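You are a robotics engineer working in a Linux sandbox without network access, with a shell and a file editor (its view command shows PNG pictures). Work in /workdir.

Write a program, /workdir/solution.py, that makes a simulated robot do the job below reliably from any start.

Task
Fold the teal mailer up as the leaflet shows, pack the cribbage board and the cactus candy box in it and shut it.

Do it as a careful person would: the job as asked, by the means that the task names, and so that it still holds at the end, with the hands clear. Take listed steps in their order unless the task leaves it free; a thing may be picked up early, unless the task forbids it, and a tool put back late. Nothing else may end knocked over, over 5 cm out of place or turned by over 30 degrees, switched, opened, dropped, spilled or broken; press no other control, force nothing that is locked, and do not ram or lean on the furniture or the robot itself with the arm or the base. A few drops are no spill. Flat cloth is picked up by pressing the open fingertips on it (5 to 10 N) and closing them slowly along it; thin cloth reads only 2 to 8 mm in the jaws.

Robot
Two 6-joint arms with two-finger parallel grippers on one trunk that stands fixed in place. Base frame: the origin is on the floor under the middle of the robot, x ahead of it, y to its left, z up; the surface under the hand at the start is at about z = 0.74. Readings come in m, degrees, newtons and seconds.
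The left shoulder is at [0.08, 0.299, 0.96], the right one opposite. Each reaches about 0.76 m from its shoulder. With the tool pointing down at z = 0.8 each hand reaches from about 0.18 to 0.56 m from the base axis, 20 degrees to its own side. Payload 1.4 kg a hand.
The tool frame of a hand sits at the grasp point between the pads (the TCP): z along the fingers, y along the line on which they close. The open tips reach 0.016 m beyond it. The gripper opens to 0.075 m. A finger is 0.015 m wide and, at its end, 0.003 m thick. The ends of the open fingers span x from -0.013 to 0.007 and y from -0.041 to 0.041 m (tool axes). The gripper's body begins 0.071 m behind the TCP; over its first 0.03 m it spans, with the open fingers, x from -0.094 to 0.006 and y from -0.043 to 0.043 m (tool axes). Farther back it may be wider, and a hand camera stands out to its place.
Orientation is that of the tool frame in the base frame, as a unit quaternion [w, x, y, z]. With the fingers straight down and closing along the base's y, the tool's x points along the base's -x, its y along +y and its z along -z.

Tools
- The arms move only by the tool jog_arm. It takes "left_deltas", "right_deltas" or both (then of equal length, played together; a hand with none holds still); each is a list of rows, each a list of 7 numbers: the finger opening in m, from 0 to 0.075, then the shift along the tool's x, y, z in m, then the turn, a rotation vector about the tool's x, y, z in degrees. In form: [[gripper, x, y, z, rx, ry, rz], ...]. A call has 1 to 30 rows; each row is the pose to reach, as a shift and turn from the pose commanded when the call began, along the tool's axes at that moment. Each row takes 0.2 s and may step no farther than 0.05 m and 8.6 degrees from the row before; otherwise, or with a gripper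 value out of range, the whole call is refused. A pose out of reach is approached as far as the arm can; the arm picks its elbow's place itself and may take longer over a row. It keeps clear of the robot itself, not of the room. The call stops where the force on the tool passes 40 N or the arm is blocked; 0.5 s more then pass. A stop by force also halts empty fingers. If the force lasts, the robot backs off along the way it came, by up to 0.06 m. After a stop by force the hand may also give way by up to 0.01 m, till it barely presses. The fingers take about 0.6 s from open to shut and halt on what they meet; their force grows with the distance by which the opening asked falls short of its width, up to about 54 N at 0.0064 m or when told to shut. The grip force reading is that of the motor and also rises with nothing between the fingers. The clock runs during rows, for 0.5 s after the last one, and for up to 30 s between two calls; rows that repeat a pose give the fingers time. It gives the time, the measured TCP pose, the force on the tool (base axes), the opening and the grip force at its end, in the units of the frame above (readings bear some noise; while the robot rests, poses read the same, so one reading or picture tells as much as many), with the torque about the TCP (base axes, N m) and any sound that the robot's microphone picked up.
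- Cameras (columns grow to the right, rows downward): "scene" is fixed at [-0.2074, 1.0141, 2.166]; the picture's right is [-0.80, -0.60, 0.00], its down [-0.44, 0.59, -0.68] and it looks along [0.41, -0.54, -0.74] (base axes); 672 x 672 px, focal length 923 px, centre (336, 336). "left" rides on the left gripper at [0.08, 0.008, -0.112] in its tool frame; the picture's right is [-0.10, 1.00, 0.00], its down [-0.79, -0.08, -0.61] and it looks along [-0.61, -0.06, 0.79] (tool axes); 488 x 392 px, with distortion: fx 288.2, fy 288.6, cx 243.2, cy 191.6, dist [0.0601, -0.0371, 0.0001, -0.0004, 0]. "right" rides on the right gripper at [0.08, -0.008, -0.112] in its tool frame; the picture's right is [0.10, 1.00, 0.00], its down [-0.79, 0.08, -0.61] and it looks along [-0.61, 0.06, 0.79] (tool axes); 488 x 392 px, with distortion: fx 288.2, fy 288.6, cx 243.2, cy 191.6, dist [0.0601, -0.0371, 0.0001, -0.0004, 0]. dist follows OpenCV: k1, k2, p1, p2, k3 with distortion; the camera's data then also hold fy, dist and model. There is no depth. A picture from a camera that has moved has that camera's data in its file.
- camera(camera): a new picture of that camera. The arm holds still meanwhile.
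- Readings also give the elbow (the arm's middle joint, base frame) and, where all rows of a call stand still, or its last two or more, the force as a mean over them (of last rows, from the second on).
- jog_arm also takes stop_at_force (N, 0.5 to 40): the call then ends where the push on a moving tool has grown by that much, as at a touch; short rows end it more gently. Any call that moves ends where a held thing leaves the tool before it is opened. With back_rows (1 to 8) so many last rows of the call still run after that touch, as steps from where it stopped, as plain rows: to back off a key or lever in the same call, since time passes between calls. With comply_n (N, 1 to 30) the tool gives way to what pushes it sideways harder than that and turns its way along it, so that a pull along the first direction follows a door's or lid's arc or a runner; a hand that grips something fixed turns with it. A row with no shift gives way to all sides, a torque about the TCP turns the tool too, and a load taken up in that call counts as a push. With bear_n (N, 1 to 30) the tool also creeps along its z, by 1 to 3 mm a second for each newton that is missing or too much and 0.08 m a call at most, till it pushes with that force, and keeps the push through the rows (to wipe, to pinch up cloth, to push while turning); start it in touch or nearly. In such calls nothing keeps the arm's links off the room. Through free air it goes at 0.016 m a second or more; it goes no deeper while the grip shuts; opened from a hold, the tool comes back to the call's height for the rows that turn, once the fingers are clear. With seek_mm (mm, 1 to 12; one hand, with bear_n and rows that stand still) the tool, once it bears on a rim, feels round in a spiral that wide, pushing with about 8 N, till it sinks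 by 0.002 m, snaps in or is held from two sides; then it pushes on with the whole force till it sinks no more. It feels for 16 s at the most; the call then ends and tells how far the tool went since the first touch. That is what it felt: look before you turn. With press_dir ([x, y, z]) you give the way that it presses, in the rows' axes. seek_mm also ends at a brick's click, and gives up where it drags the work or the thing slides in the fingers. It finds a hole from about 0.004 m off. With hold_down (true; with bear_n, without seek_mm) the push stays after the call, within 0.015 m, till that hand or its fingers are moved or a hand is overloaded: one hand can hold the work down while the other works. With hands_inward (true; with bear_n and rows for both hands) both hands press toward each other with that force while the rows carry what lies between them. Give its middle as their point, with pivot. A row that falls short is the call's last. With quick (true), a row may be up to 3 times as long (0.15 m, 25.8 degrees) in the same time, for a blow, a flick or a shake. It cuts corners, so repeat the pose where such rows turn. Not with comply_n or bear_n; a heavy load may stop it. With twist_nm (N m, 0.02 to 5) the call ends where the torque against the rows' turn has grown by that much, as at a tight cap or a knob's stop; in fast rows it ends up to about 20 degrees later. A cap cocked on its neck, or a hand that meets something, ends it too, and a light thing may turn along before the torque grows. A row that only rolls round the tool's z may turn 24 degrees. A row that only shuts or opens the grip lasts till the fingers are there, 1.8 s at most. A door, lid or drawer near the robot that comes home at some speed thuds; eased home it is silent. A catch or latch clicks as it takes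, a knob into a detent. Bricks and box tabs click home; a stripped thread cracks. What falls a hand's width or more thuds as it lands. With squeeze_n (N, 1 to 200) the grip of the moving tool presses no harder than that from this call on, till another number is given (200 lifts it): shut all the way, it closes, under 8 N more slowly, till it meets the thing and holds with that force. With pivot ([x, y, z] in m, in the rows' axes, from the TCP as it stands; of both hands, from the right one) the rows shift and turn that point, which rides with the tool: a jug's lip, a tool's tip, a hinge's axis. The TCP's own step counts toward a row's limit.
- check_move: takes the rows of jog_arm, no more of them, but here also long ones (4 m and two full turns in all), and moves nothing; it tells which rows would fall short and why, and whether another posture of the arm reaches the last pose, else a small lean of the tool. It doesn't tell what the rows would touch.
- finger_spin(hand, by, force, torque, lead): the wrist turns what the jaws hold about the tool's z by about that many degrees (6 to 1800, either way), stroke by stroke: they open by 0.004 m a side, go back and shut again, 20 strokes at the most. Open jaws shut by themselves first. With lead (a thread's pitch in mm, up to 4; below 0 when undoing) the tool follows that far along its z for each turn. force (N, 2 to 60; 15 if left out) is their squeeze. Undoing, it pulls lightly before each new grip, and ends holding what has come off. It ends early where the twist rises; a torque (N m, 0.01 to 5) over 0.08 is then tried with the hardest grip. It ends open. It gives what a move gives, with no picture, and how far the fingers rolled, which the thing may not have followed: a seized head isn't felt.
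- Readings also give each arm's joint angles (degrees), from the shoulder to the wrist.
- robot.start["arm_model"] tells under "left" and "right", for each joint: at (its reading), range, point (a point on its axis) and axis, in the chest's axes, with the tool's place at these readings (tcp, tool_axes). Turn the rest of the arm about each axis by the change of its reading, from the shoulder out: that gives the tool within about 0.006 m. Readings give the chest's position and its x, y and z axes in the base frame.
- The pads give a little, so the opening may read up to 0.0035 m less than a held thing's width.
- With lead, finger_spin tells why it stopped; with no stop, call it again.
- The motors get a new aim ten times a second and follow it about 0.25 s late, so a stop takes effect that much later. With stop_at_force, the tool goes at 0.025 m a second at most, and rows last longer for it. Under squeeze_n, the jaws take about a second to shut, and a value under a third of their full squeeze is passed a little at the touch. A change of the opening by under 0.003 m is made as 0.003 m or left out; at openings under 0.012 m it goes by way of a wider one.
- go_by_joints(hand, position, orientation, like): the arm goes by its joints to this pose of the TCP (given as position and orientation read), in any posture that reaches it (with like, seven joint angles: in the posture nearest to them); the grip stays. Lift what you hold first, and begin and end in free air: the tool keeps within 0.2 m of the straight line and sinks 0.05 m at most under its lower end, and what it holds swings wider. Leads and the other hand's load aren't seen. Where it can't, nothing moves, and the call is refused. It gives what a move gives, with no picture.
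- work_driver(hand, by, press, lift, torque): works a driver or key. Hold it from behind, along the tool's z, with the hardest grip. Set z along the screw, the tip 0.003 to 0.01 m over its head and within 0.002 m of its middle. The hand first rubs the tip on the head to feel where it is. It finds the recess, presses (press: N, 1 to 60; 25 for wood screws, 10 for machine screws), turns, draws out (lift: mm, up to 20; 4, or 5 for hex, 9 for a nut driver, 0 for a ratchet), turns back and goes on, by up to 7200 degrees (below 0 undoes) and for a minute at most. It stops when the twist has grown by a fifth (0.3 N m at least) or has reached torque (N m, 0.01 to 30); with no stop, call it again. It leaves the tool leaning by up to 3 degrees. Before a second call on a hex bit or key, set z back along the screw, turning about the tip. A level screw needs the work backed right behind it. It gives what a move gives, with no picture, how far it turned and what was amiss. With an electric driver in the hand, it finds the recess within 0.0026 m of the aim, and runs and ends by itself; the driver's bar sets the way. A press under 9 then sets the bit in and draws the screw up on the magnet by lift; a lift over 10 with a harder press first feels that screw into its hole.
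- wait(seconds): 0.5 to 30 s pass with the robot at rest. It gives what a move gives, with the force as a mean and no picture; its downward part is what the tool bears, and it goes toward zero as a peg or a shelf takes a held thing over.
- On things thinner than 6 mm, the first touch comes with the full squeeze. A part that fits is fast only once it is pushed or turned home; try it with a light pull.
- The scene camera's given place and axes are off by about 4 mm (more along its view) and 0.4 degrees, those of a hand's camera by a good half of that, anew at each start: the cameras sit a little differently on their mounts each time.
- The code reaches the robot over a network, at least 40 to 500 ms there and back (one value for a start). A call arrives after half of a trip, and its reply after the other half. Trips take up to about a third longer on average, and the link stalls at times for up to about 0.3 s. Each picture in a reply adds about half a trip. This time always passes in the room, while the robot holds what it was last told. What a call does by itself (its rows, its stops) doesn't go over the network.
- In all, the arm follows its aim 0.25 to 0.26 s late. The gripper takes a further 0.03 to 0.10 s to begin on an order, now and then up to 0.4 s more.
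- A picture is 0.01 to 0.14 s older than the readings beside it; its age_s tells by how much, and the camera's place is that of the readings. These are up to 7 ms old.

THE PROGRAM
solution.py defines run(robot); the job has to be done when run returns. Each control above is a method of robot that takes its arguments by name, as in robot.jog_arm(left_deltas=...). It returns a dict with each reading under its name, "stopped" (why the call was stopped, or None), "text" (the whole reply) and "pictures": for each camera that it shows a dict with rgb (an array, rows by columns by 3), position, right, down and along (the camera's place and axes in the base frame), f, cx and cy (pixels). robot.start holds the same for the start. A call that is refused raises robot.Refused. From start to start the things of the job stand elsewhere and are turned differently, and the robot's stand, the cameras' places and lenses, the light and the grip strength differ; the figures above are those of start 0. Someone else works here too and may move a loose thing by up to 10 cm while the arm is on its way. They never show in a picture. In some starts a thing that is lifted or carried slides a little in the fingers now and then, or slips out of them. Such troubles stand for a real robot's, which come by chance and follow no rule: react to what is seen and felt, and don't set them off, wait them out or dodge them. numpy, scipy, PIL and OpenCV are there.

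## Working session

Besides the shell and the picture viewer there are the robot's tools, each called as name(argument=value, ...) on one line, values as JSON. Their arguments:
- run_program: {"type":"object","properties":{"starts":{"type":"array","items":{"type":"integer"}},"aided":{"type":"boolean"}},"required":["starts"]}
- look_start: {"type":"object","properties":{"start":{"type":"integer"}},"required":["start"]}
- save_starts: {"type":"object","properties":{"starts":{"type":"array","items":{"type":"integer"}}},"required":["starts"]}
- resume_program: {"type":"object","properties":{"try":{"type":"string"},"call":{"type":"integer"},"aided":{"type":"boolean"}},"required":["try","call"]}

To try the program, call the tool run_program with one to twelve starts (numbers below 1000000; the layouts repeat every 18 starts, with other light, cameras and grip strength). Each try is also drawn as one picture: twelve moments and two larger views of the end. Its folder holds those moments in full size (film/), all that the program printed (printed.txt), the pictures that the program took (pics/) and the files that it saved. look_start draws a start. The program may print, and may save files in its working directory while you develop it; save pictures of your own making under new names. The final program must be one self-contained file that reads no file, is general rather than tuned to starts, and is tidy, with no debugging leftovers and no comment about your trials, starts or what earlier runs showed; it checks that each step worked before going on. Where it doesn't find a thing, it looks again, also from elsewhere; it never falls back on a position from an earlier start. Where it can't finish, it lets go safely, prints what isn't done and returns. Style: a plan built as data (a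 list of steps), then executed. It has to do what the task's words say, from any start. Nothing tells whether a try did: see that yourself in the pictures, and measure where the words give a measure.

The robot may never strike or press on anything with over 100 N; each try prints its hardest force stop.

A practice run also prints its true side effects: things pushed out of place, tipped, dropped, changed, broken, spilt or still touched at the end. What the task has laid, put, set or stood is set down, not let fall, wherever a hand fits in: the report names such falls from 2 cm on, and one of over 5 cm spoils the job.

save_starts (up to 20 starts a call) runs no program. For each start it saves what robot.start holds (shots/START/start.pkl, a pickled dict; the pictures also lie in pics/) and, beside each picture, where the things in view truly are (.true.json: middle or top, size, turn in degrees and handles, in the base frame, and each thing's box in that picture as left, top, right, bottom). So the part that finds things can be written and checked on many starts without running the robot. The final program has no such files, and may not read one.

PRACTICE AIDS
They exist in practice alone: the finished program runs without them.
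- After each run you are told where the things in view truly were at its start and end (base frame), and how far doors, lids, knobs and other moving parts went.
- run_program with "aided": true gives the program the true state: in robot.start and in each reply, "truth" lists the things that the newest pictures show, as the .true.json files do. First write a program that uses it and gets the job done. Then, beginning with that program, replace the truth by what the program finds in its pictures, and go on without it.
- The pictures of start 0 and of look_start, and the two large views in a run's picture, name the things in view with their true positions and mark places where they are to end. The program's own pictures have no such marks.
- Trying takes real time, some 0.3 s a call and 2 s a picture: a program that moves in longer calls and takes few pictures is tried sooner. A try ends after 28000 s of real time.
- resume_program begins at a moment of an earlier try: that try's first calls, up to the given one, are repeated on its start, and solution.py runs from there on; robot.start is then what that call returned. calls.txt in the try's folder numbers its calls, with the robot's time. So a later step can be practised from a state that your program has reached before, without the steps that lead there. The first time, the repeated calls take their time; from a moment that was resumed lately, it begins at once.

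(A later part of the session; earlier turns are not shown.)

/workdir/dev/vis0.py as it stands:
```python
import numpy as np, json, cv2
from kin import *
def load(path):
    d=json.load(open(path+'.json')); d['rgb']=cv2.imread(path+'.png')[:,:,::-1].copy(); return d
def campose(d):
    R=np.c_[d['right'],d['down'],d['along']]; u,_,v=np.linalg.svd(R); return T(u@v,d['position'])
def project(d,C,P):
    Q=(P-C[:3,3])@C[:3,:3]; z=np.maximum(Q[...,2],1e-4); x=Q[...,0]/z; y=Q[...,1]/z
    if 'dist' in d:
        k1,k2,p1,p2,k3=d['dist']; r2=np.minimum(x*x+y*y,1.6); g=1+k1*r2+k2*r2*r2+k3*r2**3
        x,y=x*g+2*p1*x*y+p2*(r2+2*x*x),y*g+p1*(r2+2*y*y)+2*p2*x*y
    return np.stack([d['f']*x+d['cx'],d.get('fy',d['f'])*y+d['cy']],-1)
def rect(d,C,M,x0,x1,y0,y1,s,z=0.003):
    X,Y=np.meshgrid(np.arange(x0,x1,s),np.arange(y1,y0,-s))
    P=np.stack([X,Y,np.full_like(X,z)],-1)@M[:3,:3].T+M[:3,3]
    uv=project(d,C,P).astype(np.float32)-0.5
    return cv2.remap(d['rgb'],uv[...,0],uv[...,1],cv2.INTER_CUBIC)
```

```bash
cd /workdir; cat dev/card.py; cat dev/plan.py; cat dev/hand.py
```

```text
import numpy as np, cv2
from kin import *
from vis0 import project, campose, load
from scipy.ndimage import map_coordinates
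TH=0.003
def sym(half): return half+[(-x,y) for x,y in half[::-1]]
def symy(half): return half+[(x,-y) for x,y in half[::-1]]
def build(outl):
    P={}
    def add(n,par,piv,ax,poly): P[n]=dict(parent=par,piv=np.array([*piv,1.5])/1000,ax=np.array([*ax,0.]),poly=np.array(poly,float)/1000)
    add('base',None,(0,0),(1,0),sym([(88.3,-51.5),(88.3,51.5)]))
    add('fw','base',(0,-51.5),(-1,0),outl['fw'])
    add('bw','base',(0,51.5),(1,0),outl['bw'])
    add('l','bw',(0,114.6),(1,0),outl['l'])
    add('tf','l',(0,214),(1,0),outl['tf'])
    for s,c in((1,'r'),(-1,'l')):
        m=lambda poly,t=1:[(s*x,t*y) for x,y in poly][::s*t]
        add(c+'fe','fw',(s*85,0),(0,-s),m(outl['ear'],-1))
        add(c+'be','bw',(s*85,0),(0,-s),m(outl['ear']))
        add(c+'ow','base',(s*88.3,0),(0,-s),m(outl['ow']))
        add(c+'wt',c+'ow',(s*151.3,0),(0,-s),m(outl['wt']))
        add(c+'iw',c+'wt',(s*158.1,0),(0,-s),m(outl['iw']))
        add(c+'lw','l',(s*77.3,0),(0,-s),m(outl['lw']))
    return P
OUT=dict(fw=sym([(85.5,-114.6),(85.5,-51.5)]),bw=sym([(85.5,51.5),(85.5,114.6)]),l=sym([(78.1,114.6),(78.1,214.2)]),
 tf=sym([(72.6,214),(72.5,252),(66.4,265.4),(53,271.6)]),
 ear=[(85,55),(128,55),(132.4,58.5),(132.4,96.8),(107,111.4),(85,112.4)],
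 ow=symy([(88.3,-53.3),(152.3,-53.1)]),wt=symy([(151.3,-48.8),(158.1,-48.8)]),iw=symy([(158.1,-48.8),(219.5,-45.9)]),
 lw=[(77.3,115.6),(97.9,123.3),(118.5,141.5),(131.2,159.8),(131,189.4),(77.3,208.2)])
PAN=build(OUT)
def frames(ang,PAN=None):
    PAN=PAN or globals()['PAN']
    F={}
    for n,p in PAN.items():
        if p['parent'] is None: F[n]=np.eye(4); continue
        R=rv(p['ax']*np.radians(ang.get(n,0.))); F[n]=F[p['parent']]@T(R,p['piv']-R@p['piv'])
    if ang.get('_root'): A=inv(F[ang['_root']]); F={n:A@f for n,f in F.items()}
    return F
def inside(poly,q,m=0):
    e=np.roll(poly,-1,0)-poly; n=np.c_[e[:,1],-e[:,0]]; n/=np.linalg.norm(n,axis=1)[:,None]
    return (q@n.T-(poly*n).sum(1)<m).all(-1)
def flat_edges(PAN,step=0.004):
    pts=[];nr=[];own=[]
    for n,p in PAN.items():
        poly=p['poly']
        for k,(a,b) in enumerate(zip(poly,np.roll(poly,-1,0))):
            L=np.linalg.norm(b-a); t=(b-a)/L; nn=np.array([t[1],-t[0]]); N=max(1,int(L/step))
            for j in range(N):
                q=a+t*L*(j+.5)/N
                if any(inside(o['poly'],q+nn*0.005) for o in PAN.values()): continue
                if n=='fw' and abs(q[0])<.014: continue
                if n[1:]=='iw' and abs(q[1])<.011: continue
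                pts.append(q);nr.append(nn);own.append((n,k))
    return np.array(pts),np.array(nr),own
def teal(rgb):
    f=rgb.astype(np.float32); return (f[...,1]+f[...,2])/2-f[...,0]
def fit_flat(d,C,M,ranges=(25,15,8,4,3,2),show=False,PAN=PAN):
    """C: camera pose in base; returns camera pose in mailer frame"""
    pts,nr,own=flat_edges(PAN); P=np.c_[pts,np.full(len(pts),TH)]; N=np.c_[nr,np.zeros(len(nr))]
    X0=inv(M)@C; X=X0.copy(); f=d['rgb'].astype(np.float32); te=teal(d['rgb']); val=f.max(2); h,w=te.shape
    rel=te/(val+10)
    for rg in ranges:
        uv=project(d,X,P); tg=project(d,X,P+np.cross([0,0,1],N)*1e-3)-uv; n=np.c_[tg[:,1],-tg[:,0]]; n/=np.linalg.norm(n,axis=1)[:,None]+1e-12
        n*=np.sign(((project(d,X,P+N*1e-3)-uv)*n).sum(1))[:,None]
        s=np.arange(-rg-3,rg+3.1,.5); S=uv[:,None]+n[:,None]*s[None,:,None]-.5
        samp=lambda im:map_coordinates(im,[S[...,1],S[...,0]],order=1,cval=np.nan)
        r=samp(rel); g=samp(np.maximum(te,0))
        sc=g[:,:-4]-g[:,4:]; sc=sc[:,4:-4]
        ok=(r[:,:-12]>.2)&(r[:,12:]<.1)
        sc=np.nan_to_num(sc); j=np.where(ok,sc,0).argmax(1); i=np.arange(len(j)); good=ok[i,j]&(j>0)&(j<sc.shape[1]-1)
        good&=((P-X[:3,3])@X[:3,2]>0.03)
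        out=np.nanmin(np.stack([r[i,np.minimum(j+k,r.shape[1]-1)] for k in (12,14,16,18,20,24)]),0); good&=out<-.12
        j=np.clip(j,1,sc.shape[1]-2); a,b,c=sc[i,j-1],sc[i,j],sc[i,j+1]
        off=s[j+6]+.5*np.clip(.5*(a-c)/np.minimum(a-2*b+c,-1e-6),-1,1)
        tgt=uv+n*(off[:,None]+.3)
        for it in range(4):
            res=lambda Y:((project(d,Y,P[good])-tgt[good])*n[good]).sum(1)
            e=res(X); up=lambda v:X@T(rv(v[3:]),v[:3])
            J=np.array([(res(up(np.eye(6)[k]*1e-5))-e)/1e-5 for k in range(6)]).T
            W=1/(1+(e/max(rg/4,.5))**2)
            D=inv(X0)@X; x=np.r_[D[:3,3],logR(D[:3,:3])]; Pr=np.diag(1/np.array([.015]*3+[.06]*3)**2)
            X=up(-np.linalg.solve(J.T@(J*W[:,None])+Pr,J.T@(W*e)+Pr@x))
    e=res(X)
    return X,dict(n=int(good.sum()),rms=float(np.sqrt(np.median(e**2))),tgt=tgt,good=good,own=own,P=P,N=N)
def backproj(d,X,uv,z=TH):
    K=np.array([[d['f'],0,d['cx']],[0,d.get('fy',d['f']),d['cy']],[0,0,1]])
    q=cv2.undistortPoints(np.array(uv,float).reshape(-1,1,2),K,np.array(d.get('dist',np.zeros(5)),float)).reshape(-1,2)
    r=np.c_[q,np.ones(len(q))]@X[:3,:3].T
    return X[:3,3]+r*((z-X[2,3])/r[:,2])[:,None]
NOM={'fw':(0,-82.7),'bw':(0,83.4),'l':(0,164.6),'tf':(0,242.1),'rfe':(107.55,-81.5),'rbe':(107.55,81.6),'row':(120,0),'rwt':(154.9,0),'riw':(188.8,0),'rlw':(100.3,164.2)}
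for _k in list(NOM):
    if _k[0]=='r': NOM['l'+_k[1:]]=(-NOM[_k][0],NOM[_k][1])
def short(n): return ''.join(w[0] for w in n.replace('teal mailer ','').split())
def truthM(tr):
    """true pose of the flat blank from the parts' centres"""
    A=[];B=[]
    for t in tr:
        if t['name']=='teal mailer': A.append((0,0));B.append(t['centre'][:2]);y=t['yaw']
        elif 'now' in t and abs(t['now'])<2: A.append(NOM[short(t['name'])]);B.append(t['centre'][:2])
    A=np.array(A)/1000;B=np.array(B); a=(A-A.mean(0))@[1,1j];b=(B-B.mean(0))@[1,1j]
    th=np.degrees(np.angle((b*a.conj()).sum())) if len(A)>2 else y
    R=Rz(th); return T(R,[*(B.mean(0)-R[:2,:2]@A.mean(0)),0.74])
import numpy as np, pickle, cv2
from kin import *; from card import PAN,frames; from hand import *
from scipy.spatial import ConvexHull, cKDTree
from functools import lru_cache
rad=np.radians; TIP=T(None,[0,0,.016]); H=('left','right')
_st=pickle.load(open('/workdir/shots/0/start.pkl','rb')); ARM={h:Arm(_st,h) for h in H}
KJ=np.array([80,80,80,10,10,10.])
def ori(az,lx=0,ly=0): return rv(rad([-ly,lx,0]))@tool((0,0,-1),(np.cos(rad(az)),np.sin(rad(az)),0))
def pose(p,o,off=(0,0,0)): return T(ori(*o),np.array(p,float)/1000)@T(None,-np.array(off,float)/1000)
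def surf(v,step):
    out=[v]
    for t in ConvexHull(v).simplices:
        a,b,c=v[t]; n=int(np.ceil(max(np.linalg.norm(b-a),np.linalg.norm(c-a),np.linalg.norm(c-b))/step))
        i,j=np.meshgrid(np.arange(n+1),np.arange(n+1)); k=i+j<=n; out.append(a+np.outer(i[k],b-a)/n+np.outer(j[k],c-a)/n)
    p=np.concatenate(out); _,i=np.unique(np.round(p/step*1.3),axis=0,return_index=True); return np.r_[v,p[i]]
@lru_cache(None)
def cloud(g,h):
    P=hand_parts(g/1000,h); pts=[surf(v,.004 if k[0]=='f' and k[2] in'01' else .008) for k,v in P.items()]
    return np.concatenate(pts),np.concatenate([[k]*len(p) for k,p in zip(P,pts)])
EDG={}
for n,p in PAN.items():
    e=np.roll(p['poly'],-1,0)-p['poly']; nn=np.c_[e[:,1],-e[:,0]]; nn/=np.linalg.norm(nn,axis=1)[:,None]; EDG[n]=(nn,(p['poly']*nn).sum(1))
def panel_dist(P,F):
    D=[]
    for n,f in F.items():
        L=(P-f[:3,3])@f[:3,:3]; d2=(L[:,:2]@EDG[n][0].T-EDG[n][1]).max(1); dz=np.abs(L[:,2]-.0015)-.0015
        D.append(np.hypot(np.maximum(d2,0),np.maximum(dz,0))+np.minimum(np.maximum(d2,dz),0))
    D.append(P[:,2]); return np.array(D)
def capsules(h,q):
    M,J,p=ARM[h].fk(q,True); A=J[3:].T; G=M@TIP; up=np.cross(A[2],p[3]-p[2]); up/=np.linalg.norm(up); ln=lambda a,b,r,n:[(*(a+(b-a)*t),r) for t in np.linspace(0,1,n)]
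    s=A[4]*np.sign(A[4]@(p[4]-p[5]))
    return np.array(ln(p[1],p[2],.045,6)+ln(p[2]-up*.05,p[3],.04,9)+ln(p[3]-A[3]*.015,p[3]+A[3]*.015,.042,2)+ln(p[4]+s*.015,p[4]+s*.035,.04,2))
def solve(h,G,q=None):
    q1,e=ARM[h].ik(G@inv(TIP),q,n=40)
    if e>1e-3 and q is not None: q1,e=ARM[h].ik(G@inv(TIP),None,n=40)
    return q1,e
def margin(h,q): l=ARM[h].lim; return np.degrees(np.minimum(q-l[:,0],l[:,1]-q))
def check(M,ang,hands,qs=None):
    """hands: {h:(pose in box frame, gap mm, force in box frame)} -> dict of (value, what)"""
    F=frames(ang); names=list(F)+['table']; r={}; W={}; qs={} if qs is None else qs
    for h,(G,g,Fo) in hands.items():
        c,lab=cloud(int(g),h); P=c@G[:3,:3].T+G[:3,3]; far=np.linalg.norm(c,axis=1) if g<10 else -c[:,2]
        D=panel_dist(P,F)*1000; k=far>.012 if not np.any(Fo) or g>10 else far>.024; need=np.minimum(far*1000/60,1)[k]; S=D[:,k]/need; i,j=np.unravel_index(S.argmin(),S.shape)
        r[h[0]+'card']=(S[i,j],f'{lab[k][j]}/{names[i]}'); r[h[0]+'pen']=(np.maximum(10-S.min(0),0).mean(),'')
        q,e=solve(h,M@G,qs.get(h)); qs[h]=q
        Mq,J,_=ARM[h].fk(q,True); Jt=J[:3]+np.cross(J[3:].T,Mq[:3,2]*.016).T; qc=q+Jt.T@(M[:3,:3]@np.array(Fo,float))/KJ
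        m=np.minimum(margin(h,q),margin(h,qc)); m[2]=min(m[2],np.degrees(min(q[2],qc[2]))-25); r[h[0]+'joint']=(m.min()-e*1000,f'J{m.argmin()+1}')
        r[h[0]+'flex']=(25-np.degrees(np.abs(qc-q)[3:]).max(),'')
        Gc=ARM[h].fk(qc)@TIP; Pw=np.r_[P@M[:3,:3].T+M[:3,3],(c@Gc[:3,:3].T+Gc[:3,3])[far>.05]][::2]; cap=np.r_[capsules(h,q),capsules(h,qc)]; W[h]=(Pw,cap)
        A=np.r_[np.c_[Pw,np.zeros(len(Pw))],cap[np.r_[6:19,25:38]]]
        r[h[0]+'shelf']=((np.hypot(np.maximum(A[:,0]-.14,0),np.maximum(np.abs(A[:,2]-.87)-.025,0))-A[:,3]).min()*1000,'')
        cb=(cap[6:19,:3]-M[:3,3])@M[:3,:3]; Dc=(panel_dist(cb,F)-cap[6:19,3])*1000; r[h[0]+'arm']=(Dc.min(),names[Dc.min(1).argmin()])
    if len(W)==2:
        (a,ca),(b,cb)=W.values(); ta,tb=cKDTree(a),cKDTree(b)
        d=[ta.query(b,distance_upper_bound=.06)[0].min(),(ta.query(cb[:,:3])[0]-cb[:,3]).min(),(tb.query(ca[:,:3])[0]-ca[:,3]).min(),(np.linalg.norm(ca[:,None,:3]-cb[None,:,:3],axis=2)-ca[:,None,3]-cb[None,:,3]).min()]
        r['hands']=(min(min(d),.06)*1000,['hh','hL-aR','hR-aL','aa'][int(np.argmin(d))])
    return r
WANT=dict(flex=10,card=12,joint=10,shelf=25,arm=20,ands=22)
def path(Ms,states):
    worst={}; cost=0
    for M in Ms:
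        qs={}
        for k,(ang,hands) in enumerate(states):
            for n,(v,w) in check(M,ang,hands,qs).items():
                if n[1:]=='pen': cost+=v*20; continue
                cost+=max(0,1-v/WANT[n[1:]])**2 if v>-WANT[n[1:]] else 4-v/WANT[n[1:]]
                if n not in worst or v<worst[n][0]: worst[n]=(v,w,k)
    return cost,worst
def report(w): return ' '.join(f'{n}={v:.0f}({t}@{k})' for n,(v,t,k) in w.items() if v<2*WANT[n[1:]])
def optimise(Ms,make,x0,sd,reg=.02,n=250,seed=0):
    rng=np.random.default_rng(seed); x0=np.array(x0,float); sd=np.array(sd,float)
    f=lambda x:path(Ms,make(x))[0]+reg*(((x-x0)/sd)**2).sum(); x=x0.copy(); c=f(x); s=.6
    for i in range(n):
        y=x+s*sd*rng.normal(size=len(x))*(rng.random(len(x))<.5); d=f(y)
        if d<c: x,c=y,d; s=min(1,s*1.4)
        else: s=max(.08,s*.96)
    x=np.round(x); c,w=path(Ms,make(x)); print(x.astype(int).tolist(),round(c,2),report(w),flush=True); return x
def boxpose(x,y,yaw): return T(Rz(yaw),(x,y,.74))
def at(ang,n,x,y,z=0): return (frames(ang)[n]@[x/1000,y/1000,z/1000,1])[:3]*1000
def draw(M,states,out='/workdir/pics/a.png',views=((0,0),(90,0),(0,89)),sc=.75):
    rows=[]
    for az,el in views:
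        V=Rx(el-90)@Rz(-az); row=[]
        for ang,hands in states:
            im=np.full((330,400,3),235,np.uint8); items=[]
            for n,f in frames(ang).items():
                p=PAN[n]['poly']; items.append((np.r_[np.c_[p,0*p[:,0]],np.c_[p,0*p[:,0]+.003]]@f[:3,:3].T+f[:3,3],(150,150,40)))
            for h,(G,g,_) in hands.items():
                col=(90,90,220) if h=='left' else (220,120,90); q,_=solve(h,M@G); Mi=inv(M)
                items+=[(v@G[:3,:3].T+G[:3,3],col) for v in hand_parts(g/1000,h).values()]+[(v@Mi[:3,:3].T+Mi[:3,3],col) for k,v in arm_parts(ARM[h],q).items() if k[0]=='j']
            for v,col in sorted([(v@V.T,c) for v,c in items],key=lambda t:t[0][:,2].mean()):
                hull=cv2.convexHull(np.c_[200+v[:,0]*1000*sc,(300 if el<45 else 190)-v[:,1]*1000*sc].astype(np.int32)); o=im.copy(); cv2.fillPoly(o,[hull],col); im=cv2.addWeighted(o,.55,im,.45,0); cv2.polylines(im,[hull],True,(30,30,30),1)
            row.append(im)
        rows.append(np.hstack(row))
    cv2.imwrite(out,np.vstack(rows))
def multi(Ms,make,x0s,sd,n=200,reg=.02):
    import os,sys
    for k in(0,1):
        if os.fork()==0:
            for x0 in x0s[k::2]: optimise(Ms,make,x0,sd,reg,n)
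    os.wait(); os.wait()
def corner(o,d,gap=0,soft=.15):
    v=ori(*o).T@np.array(d,float); v/=np.linalg.norm(v)
    return np.array([7*np.clip(v[0]/soft,-1,1),(gap/2+3)*np.clip(v[1]/soft,-1,1),0])
def cpose(p,o,d,gap=0): return pose(p,o,corner(o,d,gap))
def report(w): return ' '.join(f'{n}={v:.0f}({t}@{k})' for n,(v,t,k) in w.items() if v<1.4*WANT[n[1:]])
A=np.array
def contact(ang,n,E,u,o,s=15):
    f=frames(ang)[n]; e=at(ang,n,*E); nz=f[:3,2]; a=ori(*o)[:,2]; uu=f[:3,:2]@A(u,float)
    return pose(e+s*(a if a@nz<0 else uu),o,corner(o,nz)),nz
def holder(p,o,F=15): return (cpose(p,o,(0,0,-1)),0,(0,0,-F))
def pusher(ang,n,E,u,o,s=15,T=3): G,nz=contact(ang,n,E,u,o,s); return (G,0,nz*T)
import numpy as np
from kin import *
def boxv(x,y,z): return np.array([(a,b,c) for a in x for b in y for c in z],float)
def cyl(a,b,r,n=10):
    a=np.array(a,float);b=np.array(b,float); d=(b-a)/np.linalg.norm(b-a); u=np.cross(d,[.3,.5,.8]); u/=np.linalg.norm(u); v=np.cross(d,u)
    ring=r*(np.outer(np.cos(np.arange(n)*2*np.pi/n),u)+np.outer(np.sin(np.arange(n)*2*np.pi/n),v)); return np.r_[a+ring,b+ring]
SEC=[(0,-7,7,3),(-25,-20,7,6),(-50,-48,7,13),(-72,-92,7,26),(-86,-92,7,26)]
def hand_parts(gap,h):
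    """convex pieces in the fingertip frame, m"""
    P={}
    for s in(1,-1):
        for k,(a,b) in enumerate(zip(SEC,SEC[1:])):
            P[f"f{'+' if s>0 else '-'}{k}"]=np.concatenate([boxv(c[1:3],(s*gap*500,s*(gap*500+c[3])),c[:1]) for c in(a,b)])
    P['rail']=boxv((-94,6),(-43,43),(-87,-108))
    P['body']=cyl((-44,0,-100),(-44,0,-215),32)
    c=8 if h=='left' else -8
    P['stalk']=cyl((-20,c,-135),(80,c,-135),6,6)
    P['cam']=boxv((66,98),(c-15,c+15),(-122,-152))
    return {k:v/1000 for k,v in P.items()}
def arm_parts(arm,q):
    M,J,p=arm.fk(q,True); A=J[3:].T
    up=np.cross(A[2],p[3]-p[2]); up/=np.linalg.norm(up)
    return dict(upper=cyl(p[1],p[2],.042),elbow=cyl(p[2]-A[2]*.05,p[2]+A[2]*.05,.042),fore=cyl(p[2]-up*.05,p[3],.036),j4=cyl(p[3]-A[3]*.04,p[3]+A[3]*.04,.035),j5=cyl(p[4],p[4]+A[4]*np.sign(A[4]@(p[4]-p[5]))*.055,.036))
```

```bash
cd /workdir; cat dev/lib.py dev/est.py dev/kin.py; ls runs/048_start11/pics runs/048_start11/film; ls start0/pics
```

```text
import numpy as np, json, pickle
from kin import *
np.set_printoptions(precision=4,suppress=True,linewidth=200)
H=('left','right')
def reading(r,h): return T(q2R(r[h+'_orientation']),r[h+'_position'])
def interp(A,B,t):
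    return T(rv(logR(B[:3,:3]@A[:3,:3].T)*t)@A[:3,:3],A[:3,3]*(1-t)+B[:3,3]*t)
def dist(A,B): return np.linalg.norm(A[:3,3]-B[:3,3]),np.degrees(np.linalg.norm(logR(B[:3,:3]@A[:3,:3].T)))
class Bot:
    def __init__(s,robot):
        s.r=robot; s.last=robot.start
        s.cmd={h:reading(s.last,h) for h in H}; s.grip={h:0.075 for h in H}
        s.arm={h:Arm(pickle.load(open('/workdir/shots/0/start.pkl','rb')),h) for h in H}
        s.truth={}; s.log=[]
    def rec(s,kind,**k):
        s.log.append(dict(kind=kind,cmd={h:s.cmd[h].copy() for h in H},r={a:b for a,b in s.last.items() if a not in('pictures','text','arm_model')},**k))
    def save(s): pickle.dump(s.log,open('log.pkl','wb'))
    def pose(s,h): return reading(s.last,h)
    def q(s,h): return np.radians(np.array(s.last[h+'_joint angles'])[IDX])
    def move(s,left=None,right=None,gl=None,gr=None,v=0.03,w=6,hold=0,**kw):
        way={h:([p] if isinstance(p,np.ndarray) else list(p)) for h,p in (('left',left),('right',right)) if p is not None}
        gs={}
        for h,g in (('left',gl),('right',gr)):
            if g is not None:
                gs[h]=list(np.atleast_1d(g)); s.grip[h]=gs[h][-1]; way.setdefault(h,[s.cmd[h]])
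        n=max(len(p) for p in way.values())
        for h in way: way[h]=[s.cmd[h]]+way[h]+[way[h][-1]]*(n-len(way[h]))
        rows={h:[] for h in way}; gap={h:[] for h in way}
        for i in range(n):
            k=max(1,int(np.ceil(max(max(d[0]/v,d[1]/w) for d in (dist(way[h][i],way[h][i+1]) for h in way))-1e-6)))
            for h in way: rows[h]+=[interp(way[h][i],way[h][i+1],(j+1)/k) for j in range(k)]; gap[h]+=[gs[h][min(i,len(gs[h])-1)] if h in gs else s.grip[h]]*k
        for h in way: rows[h]+=[rows[h][-1]]*hold; gap[h]+=gap[h][-1:]*hold
        N=len(rows[h])
        for a in range(0,N,30):
            args={}
            for h in way:
                Ci=inv(s.cmd[h]); out=[]
                for P,g in zip(rows[h][a:a+30],gap[h][a:a+30]):
                    D=Ci@P; out.append([float(g),*map(float,D[:3,3]),*map(float,np.degrees(logR(D[:3,:3])))])
                args[h+'_deltas']=out
            r=s.r.jog_arm(**args,**kw); s.last=r
            for h in way: s.cmd[h]=rows[h][a:a+30][-1]
            extra={k:x for k,x in r.items() if not k.startswith(('left_','right_','chest')) and k not in('text','time','truth','pictures','stopped') and 'joints allow' not in k and 'stops so far' not in k}
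            if extra: print('   !',str(extra)[:230])
            if r['stopped'] or any('out of reach' in k for k in r):
                for h in way: s.cmd[h]=s.pose(h)
                s.rec('stop'); break
            s.rec('move')
        return r
    def goj(s,h,G):
        q,e=s.arm[h].ik(G)
        like=np.degrees(np.insert(q,2,0)).tolist()
        s.last=s.r.go_by_joints(hand=h,position=G[:3,3].tolist(),orientation=R2q(G[:3,:3]),like=like); s.cmd[h]=G
        return s.last
    def cam(s,c):
        r=s.r.camera(camera=c)
        for t in r.get('truth',[]): s.truth[t['name'].replace('teal mailer ','')]=t
        s.rec('cam',cam=c,pic=r['pictures'][c]); return r['pictures'][c]
    def show(s,tag,hs=H):
        for h in hs:
            P=s.pose(h); C=s.cmd[h]
            Mi=inv(getattr(s,'M',np.eye(4))); tip=lambda A:(Mi@A@[0,0,.016,1])[:3]*1000
            print(tag,h[0],'tip',tip(P).round(1),'err',(tip(P)-tip(C)).round(1),'F',(Mi[:3,:3]@s.last[h+'_wrist_force']).round(1),'gap',s.last[h+'_finger_gap'])
    def tr(s):
        T_={t['name'].replace('teal mailer ',''):t for t in s.last.get('truth',[])}
        s.truth.update(T_)
        m=T_.get('teal mailer',{})
        print('   T',m.get('centre'),m.get('yaw'),m.get('tilt'),' '.join(f"{''.join(w[0] for w in n.split())}={t['now']:.0f}" for n,t in sorted(T_.items()) if 'now' in t and abs(t['now'])>0.7))
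import numpy as np, cv2
from scipy.ndimage import map_coordinates
from kin import *
from vis0 import campose, project
from card import PAN, frames, inside, TH
from tips import find_tip
H=('left','right'); TIP=T(None,[0,0,.016]); rad=np.radians
NAMES=list(PAN); HINGES=NAMES[1:]
ANC=np.zeros((len(NAMES),len(HINGES)),bool)
for _i,_n in enumerate(NAMES):
    while _n!='base': ANC[_i,HINGES.index(_n)]=True; _n=PAN[_n]['parent']
def se3(v): return T(rv(v[3:]),v[:3])
def dlog(A,B):
    D=inv(A)@B; return np.r_[D[:3,3],logR(D[:3,:3])]
def cut_edges(step=.004):
    out=[]
    def run(i,a,b,test=True):
        a=np.array(a);b=np.array(b); L=np.linalg.norm(b-a); t=(b-a)/L; nn=np.array([t[1],-t[0]]); N=max(1,round(L/step))
        for j in range(N):
            q=a+t*L*(j+.5)/N; n=NAMES[i]
            if test:
                if any(inside(o['poly'],q+nn*.0012) for o in PAN.values()): continue
                if n=='fw' and abs(q[0])<.012: continue
                if n[1:]=='iw' and abs(q[1])<.011: continue
            out.append([i,*q,*nn])
    for i,n in enumerate(NAMES):
        poly=PAN[n]['poly']
        for a,b in zip(poly,np.roll(poly,-1,0)): run(i,a,b)
    for s in(1,-1):
        c=np.array([(79.2,-11),(79.2,11),(84,11),(84,-11)])[::s]*[s,1]/1000
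        for a,b in zip(c,np.roll(c,-1,0)): run(0,a,b,False)
    arc=[(.01*np.cos(a),-.1146+.01*np.sin(a)) for a in rad(np.linspace(160,20,7))]
    for a,b in zip(arc,arc[1:]): run(1,a,b,False)
    o=np.array(out); return o[:,0].astype(int),o[:,1:3],o[:,3:5]
E_OWN,E_P,E_N=cut_edges()
TIP_PIX={'left':((166,162),(322,149)),'right':((166,149),(322,162))}
def rays(d,uv):
    K=np.array([[d['f'],0,d['cx']],[0,d.get('fy',d['f']),d['cy']],[0,0,1]])
    q=cv2.undistortPoints(np.array(uv,float).reshape(-1,1,2),K,np.array(d.get('dist',np.zeros(5)),float)).reshape(-1,2)
    return np.c_[q,np.ones(len(q))]
class World:
    BOX=slice(48,54); ANG=slice(54,70); SC=slice(70,76)
    LOC=np.r_[[.001]*3,rad([.2]*3)]
    def __init__(s,arms):
        s.arm=arms; s.x=np.zeros(76)
        a=np.r_[rad([1.5,2,2,3,3,3]),[.003]*3,rad([.4,.4,1]),[.012]*3,rad([.3,.7,.3]),s.LOC]
        s.P=np.diag(np.r_[a,a,.005,.005,.002,rad([.1,.1,1]),rad([.2]*16),[.003,.003,.006],rad([.3]*3)]**2)
        s.qlast={h:None for h in H}; s.shift={h:[] for h in H}
    def sl(s,h): k=24*H.index(h); return slice(k,k+24)
    def tip(s,h,q,x=None):
        c=(s.x if x is None else x)[s.sl(h)]; a=s.arm[h]
        F=a.fk(q+c[:6]); F[:3,3]-=a.pt[0]; F=se3(c[12:18])@F; F[:3,3]+=a.pt[0]
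        return F@se3(c[6:12]+c[18:])@TIP
    def ik(s,h,G,q):
        a=s.arm[h]
        for i in range(3): q,e=a.ik(a.fk(q)@inv(s.tip(h,q))@G,q)
        return q,e
    def box(s,x=None):
        b=(s.x if x is None else x)[s.BOX]; return T(rv([0,0,b[5]])@rv([b[3],b[4],0]),b[:3])
    def angles(s,x=None): return dict(zip(HINGES,np.degrees((s.x if x is None else x)[s.ANG])))
    def reset(s,i,val,sd):
        s.P[i,:]=0; s.P[:,i]=0; s.P[i,i]=sd**2; s.x[i]=val
    def set_angle(s,n,a,sd): s.reset(54+HINGES.index(n),rad(a),rad(sd))
    def loosen(s,mm,deg,tilt=0):
        for i,v in((48,mm/1e3),(49,mm/1e3),(53,rad(deg))): s.P[i,i]+=v*v
    def moved(s,h,q):
        if s.qlast[h] is not None:
            r=.98*np.exp(-np.linalg.norm(q-s.qlast[h])/rad(60)); k=s.sl(h).start; i=slice(k+18,k+24)
            s.x[i]*=r; s.P[i,:]*=r; s.P[:,i]*=r; s.P[i,i]+=np.diag(s.LOC**2*(1-r*r))
        s.qlast[h]=q
    def see_tips(s,h,d,mount):
        uv=[find_tip(d['rgb'],g,0) for g in TIP_PIX[h]]
        if any(u is None for u in uv): return
        r=rays(d,uv)@mount[:3,:3].T; r/=r[:,2:]; k=.0775/np.linalg.norm(r[0]-r[1])
        s.shift[h].append(np.array([.0063,.0007,.0126-.016])-(mount[:3,3]+k*r.mean(0)))
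    def mount(s,h,m):
        m=m.copy()
        if s.shift[h]: m[:3,3]+=np.median(s.shift[h],0)
        return m
    def camera(s,c,q,m,x):
        return m@se3(x[s.SC]) if c=='scene' else s.tip(c,q,x)@m
    def camera_jac(s,c,q,m,x):
        C=s.camera(c,q,m,x); J=np.zeros((6,len(x))); sl=s.SC if c=='scene' else s.sl(c)
        for i in range(sl.start,sl.stop):
            y=x.copy(); y[i]+=1e-5; D=inv(C)@s.camera(c,q,m,y); J[:,i]=np.r_[D[:3,3],D[2,1],D[0,2],D[1,0]]/1e-5
        return C,J
    def edges(s,d,C,Jc,x):
        B=s.box(x); Fd=frames(s.angles(x)); F=np.array([B@Fd[n] for n in NAMES])
        cam=np.einsum('kji,kj->ki',F[:,:3,:3],C[:3,3]-F[:,:3,3])
        R=F[E_OWN,:3,:3]; z=np.where(cam[E_OWN,2]>TH/2,TH,0)
        P=np.einsum('kij,kj->ki',R,np.c_[E_P,z])+F[E_OWN,:3,3]; N=np.einsum('kij,kj->ki',R[:,:,:2],E_N); Tg=np.cross(R[:,:,2],N)
        view=P-C[:3,3]; ok=(view@C[:3,2]>.03)&(np.abs((view*R[:,:,2]).sum(1))>.2*np.linalg.norm(view,axis=1))
        for k,n in enumerate(NAMES):
            L=(P+N*.0003-F[k,:3,3])@F[k,:3,:3]
            for zz in(0,TH):
                t=(zz-cam[k,2])/(L[:,2]-cam[k,2]+1e-12); hit=cam[k,:2]+t[:,None]*(L[:,:2]-cam[k,:2])
                ok&=~((t>0)&((1-t)*np.linalg.norm(view,axis=1)>.002)&(E_OWN!=k)&inside(PAN[n]['poly'],hit,.001))
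        uv=project(d,C,P); G=np.stack([(project(d,C,P+v)-uv)/1e-5 for v in np.eye(3)*1e-5],-1)
        tg=np.einsum('kij,kj->ki',G,Tg); n=np.c_[tg[:,1],-tg[:,0]]; n/=np.linalg.norm(n,axis=1)[:,None]+1e-12
        g=np.einsum('ki,kij->kj',n,G); sg=np.sign((g*N).sum(1))[:,None]; n*=sg; g*=sg
        J=-np.c_[g@C[:3,:3],np.cross(view,g)@C[:3,:3]]@Jc
        J[:,48:51]=g; m=np.cross(P-B[:3,3],g); J[:,51:53]=m@rv([0,0,x[53]])[:,:2]; J[:,53]=m[:,2]
        for j,nm in enumerate(HINGES):
            f=F[j+1]; ax=f[:3,:3]@PAN[nm]['ax']; pv=f[:3,:3]@PAN[nm]['piv']+f[:3,3]
            J[:,54+j]=ANC[E_OWN,j]*(np.cross(P-pv,g)@ax)
        h,w=d['rgb'].shape[:2]; ok&=(uv>3).all(1)&(uv[:,0]<w-3)&(uv[:,1]<h-3)
        return uv,n,J,ok
    def fit(s,c,d,q,m,draw=None):
        f=d['rgb'].astype(np.float32); te=np.maximum((f[...,1]+f[...,2])/2-f[...,0],0); rel=te/(f.max(2)+10)
        x=s.x.copy(); Pi=np.linalg.inv(s.P); Lp=np.linalg.cholesky(s.P); rng=np.random.default_rng(0); none=dict(n=0,of=0,rms=0,chi=0,ok=False)
        for cap in(45,25,10,4,2.5,2):
            C,Jc=s.camera_jac(c,q,m,x); uv,n,J,ok=s.edges(d,C,Jc,x); uv,n,J=uv[ok],n[ok],J[ok]
            if len(uv)<10: return none
            Jw=J@Lp; sd=np.linalg.norm(Jw,axis=1)
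            if cap>10 and 3*sd.max()<cap/2: continue
            rg=np.clip(3.5*sd,2,cap); R=np.ceil(rg.max())+1
            t=np.arange(-R-3,R+3.1,.5); S=uv[:,None]+n[:,None]*t[None,:,None]-.5
            smp=lambda im:map_coordinates(im,[S[...,1],S[...,0]],order=1,cval=np.nan)
            g=smp(te); r=smp(rel); t=t[6:-6]
            sc=np.nan_to_num((g[:,4:-8]-g[:,8:-4])/(np.maximum(g[:,:-12],g[:,2:-10])+10))*(r[:,1:-11]>.2)
            pk=np.zeros_like(sc,bool); pk[:,1:-1]=(sc[:,1:-1]>=sc[:,:-2])&(sc[:,1:-1]>sc[:,2:])
            cand=pk&(sc>.22)&(np.abs(t)<=rg[:,None]+.5)
            j=np.argsort(-sc*cand,1)[:,:3]; i=np.arange(len(j))[:,None]; have=cand[i,j]
            j=np.clip(j,1,len(t)-2); a,b,e=sc[i,j-1],sc[i,j],sc[i,j+1]
            off=np.where(have,t[j]+.5*np.clip(.5*(a-e)/np.minimum(a-2*b+e,-1e-6),-1,1)+.3,1e3)
            if have[:,0].sum()<10: return none
            dx=np.zeros(len(x)); tol=max(cap/15,.8)
            if cap>=10: dx=s.x-x+Lp@consensus(Jw,off-(J@(s.x-x))[:,None],tol,rng)
            for k in(2,1.4,1):
                res=off-(J@dx)[:,None]; pick=np.abs(res).argmin(1); res=res[i[:,0],pick]; W=1/(1+(res/(k*tol))**2)**2/max(1,tol)**2*(np.abs(res)<20)
                A=Pi+J.T@(J*W[:,None]); dx=np.linalg.solve(A,J.T@(W*off[i[:,0],pick])+Pi@(s.x-x))
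            x=x+dx
        inl=np.abs(res)<1
        info=dict(n=int(inl.sum()),of=len(uv),rms=float(np.sqrt(np.median(res[inl]**2))) if inl.any() else 0,chi=float((x-s.x)@Pi@(x-s.x)))
        info['ok']=info['n']>=max(20,.25*len(uv))
        if draw is not None:
            im=cv2.resize(d['rgb'],None,fx=2,fy=2,interpolation=cv2.INTER_CUBIC)
            for p,k in zip(uv,inl): cv2.circle(im,(int(p[0]*2),int(p[1]*2)),1,(255,255,0) if k else (255,0,0),-1)
            cv2.imwrite(draw,im[:,:,::-1])
        if info['ok']: s.x=x; s.P=np.linalg.inv(A); s.P=(s.P+s.P.T)/2
        return info
def consensus(J,off,tol,rng,N=300):
    """the unit-normal unknowns that put most edge points on one of their candidate offsets"""
    U,S,V=np.linalg.svd(J,full_matrices=False); k=int(np.clip((S>2*tol).sum(),1,16)); B=U[:,:k]*S[:k]
    z=np.zeros((N,k)); P=np.tile(np.eye(k),(N,1,1)); idx=np.nonzero(off[:,0]<500)[0]; a=np.arange(N)
    for step in range(2*k+8):
        i=rng.choice(idx,N); Pb=np.einsum('nij,nj->ni',P,B[i]); var=(Pb*B[i]).sum(1)+tol**2
        r=off[i]-(z*B[i]).sum(1)[:,None]; j=(r**2/var[:,None]/2-rng.gumbel(size=r.shape)).argmin(1); r=r[a,j]
        K=Pb/var[:,None]*(r*r<9*var)[:,None]; z+=K*r[:,None]; P-=K[:,:,None]*Pb[:,None,:]
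    res=np.abs(off[idx][None]-(z@B[idx].T)[:,:,None]).min(2)
    return V[:k].T@z[(np.exp(-(res/tol)**2/2).sum(1)-.7*(z*z).sum(1)).argmax()]
import numpy as np
from scipy.spatial.transform import Rotation as Rot
def rv(v): 
    v=np.asarray(v,float); a=np.linalg.norm(v)
    if a<1e-12: return np.eye(3)
    k=v/a; K=np.array([[0,-k[2],k[1]],[k[2],0,-k[0]],[-k[1],k[0],0]])
    return np.eye(3)+np.sin(a)*K+(1-np.cos(a))*K@K
def logR(R): return Rot.from_matrix(R).as_rotvec()
def Rx(d): return rv([np.radians(d),0,0])
def Ry(d): return rv([0,np.radians(d),0])
def Rz(d): return rv([0,0,np.radians(d)])
def T(R=None,p=(0,0,0)):
    M=np.eye(4)
    if R is not None: M[:3,:3]=R
    M[:3,3]=p; return M
def inv(M): return T(M[:3,:3].T,-M[:3,:3].T@M[:3,3])
def q2R(q): return Rot.from_quat([q[1],q[2],q[3],q[0]]).as_matrix()
def R2q(R):
    q=Rot.from_matrix(R).as_quat(); return [float(q[3]),float(q[0]),float(q[1]),float(q[2])]
DOWN=np.diag([-1.,1,-1])
def tool(z,x):
    z=np.array(z,float); z/=np.linalg.norm(z); x=np.array(x,float); x-=z*(x@z); x/=np.linalg.norm(x)
    return np.c_[x,np.cross(z,x),z]
IDX=[0,1,3,4,5,6]
class Arm:
    def __init__(s,start,hand):
        m=start['arm_model'][hand]; c=np.array(start['chest position'])
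        s.q0=np.radians(np.array(m['at'])[IDX]); s.lim=np.radians(np.array(m['range'])[IDX])
        s.pt=np.array(m['point'])[IDX]+c; a=np.array(m['axis'])[IDX]; s.ax=a/np.linalg.norm(a,axis=1)[:,None]
        R=np.array(m['tool_axes']).T; u,_,v=np.linalg.svd(R)
        s.T0=T(u@v,np.array(m['tcp'])+c)
    def fk(s,q,full=False):
        M=np.eye(4); P=[];A=[]
        for i in range(6):
            P.append(M[:3,:3]@s.pt[i]+M[:3,3]); A.append(M[:3,:3]@s.ax[i])
            R=rv(s.ax[i]*(q[i]-s.q0[i])); M=M@T(R,s.pt[i]-R@s.pt[i])
        M=M@s.T0
        if not full: return M
        P=np.array(P);A=np.array(A)
        J=np.r_[np.cross(A,M[:3,3]-P).T,A.T]
        return M,J,P
    def ik(s,G,q=None,n=60,margin=0):
        if q is None: q=s.seed(G)
        q=np.array(q,float); W=np.array([1,1,1,.2,.2,.2])
        lo=s.lim[:,0]+np.radians(margin);hi=s.lim[:,1]-np.radians(margin)
        for i in range(n):
            M,J,_=s.fk(q,True)
            e=np.r_[G[:3,3]-M[:3,3],logR(G[:3,:3]@M[:3,:3].T)]*W
            if np.linalg.norm(e)<1e-5: break
            J=J*W[:,None]
            d=np.linalg.solve(J.T@J+1e-5*np.eye(6),J.T@e)
            d*=min(1,0.4/np.abs(d).max())
            q=np.clip(q+d,lo,hi)
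        return q,np.linalg.norm(e)
    def seed(s,G):
        w=G[:3,3]-0.17*G[:3,2]-s.pt[0]; a=np.arctan2(w[1],w[0])*s.ax[0][2]
        return np.r_[a,np.radians([35,90,50,90,0])]
runs/048_start11/film:
00_110s.png
01_111s.png
02_125s.png
03_132s.png
04_151s.png
05_173s.png
06_188s.png
07_210s.png
08_221s.png
09_223s.png
10_243s.png
11_243s.png

runs/048_start11/pics:
097_scene.json
097_scene.png
107_left.json
107_left.png
118_left.json
118_left.png
121_left.json
121_left.png
123_right.json
123_right.png
133_left.json
133_left.png
143_left.json
143_left.png
145_left.json
145_left.png
152_scene.json
152_scene.png
158_left.json
158_left.png
159_scene.json
159_scene.png
000_left.json
000_left.png
000_right.json
000_right.png
000_scene.json
000_scene.png
```

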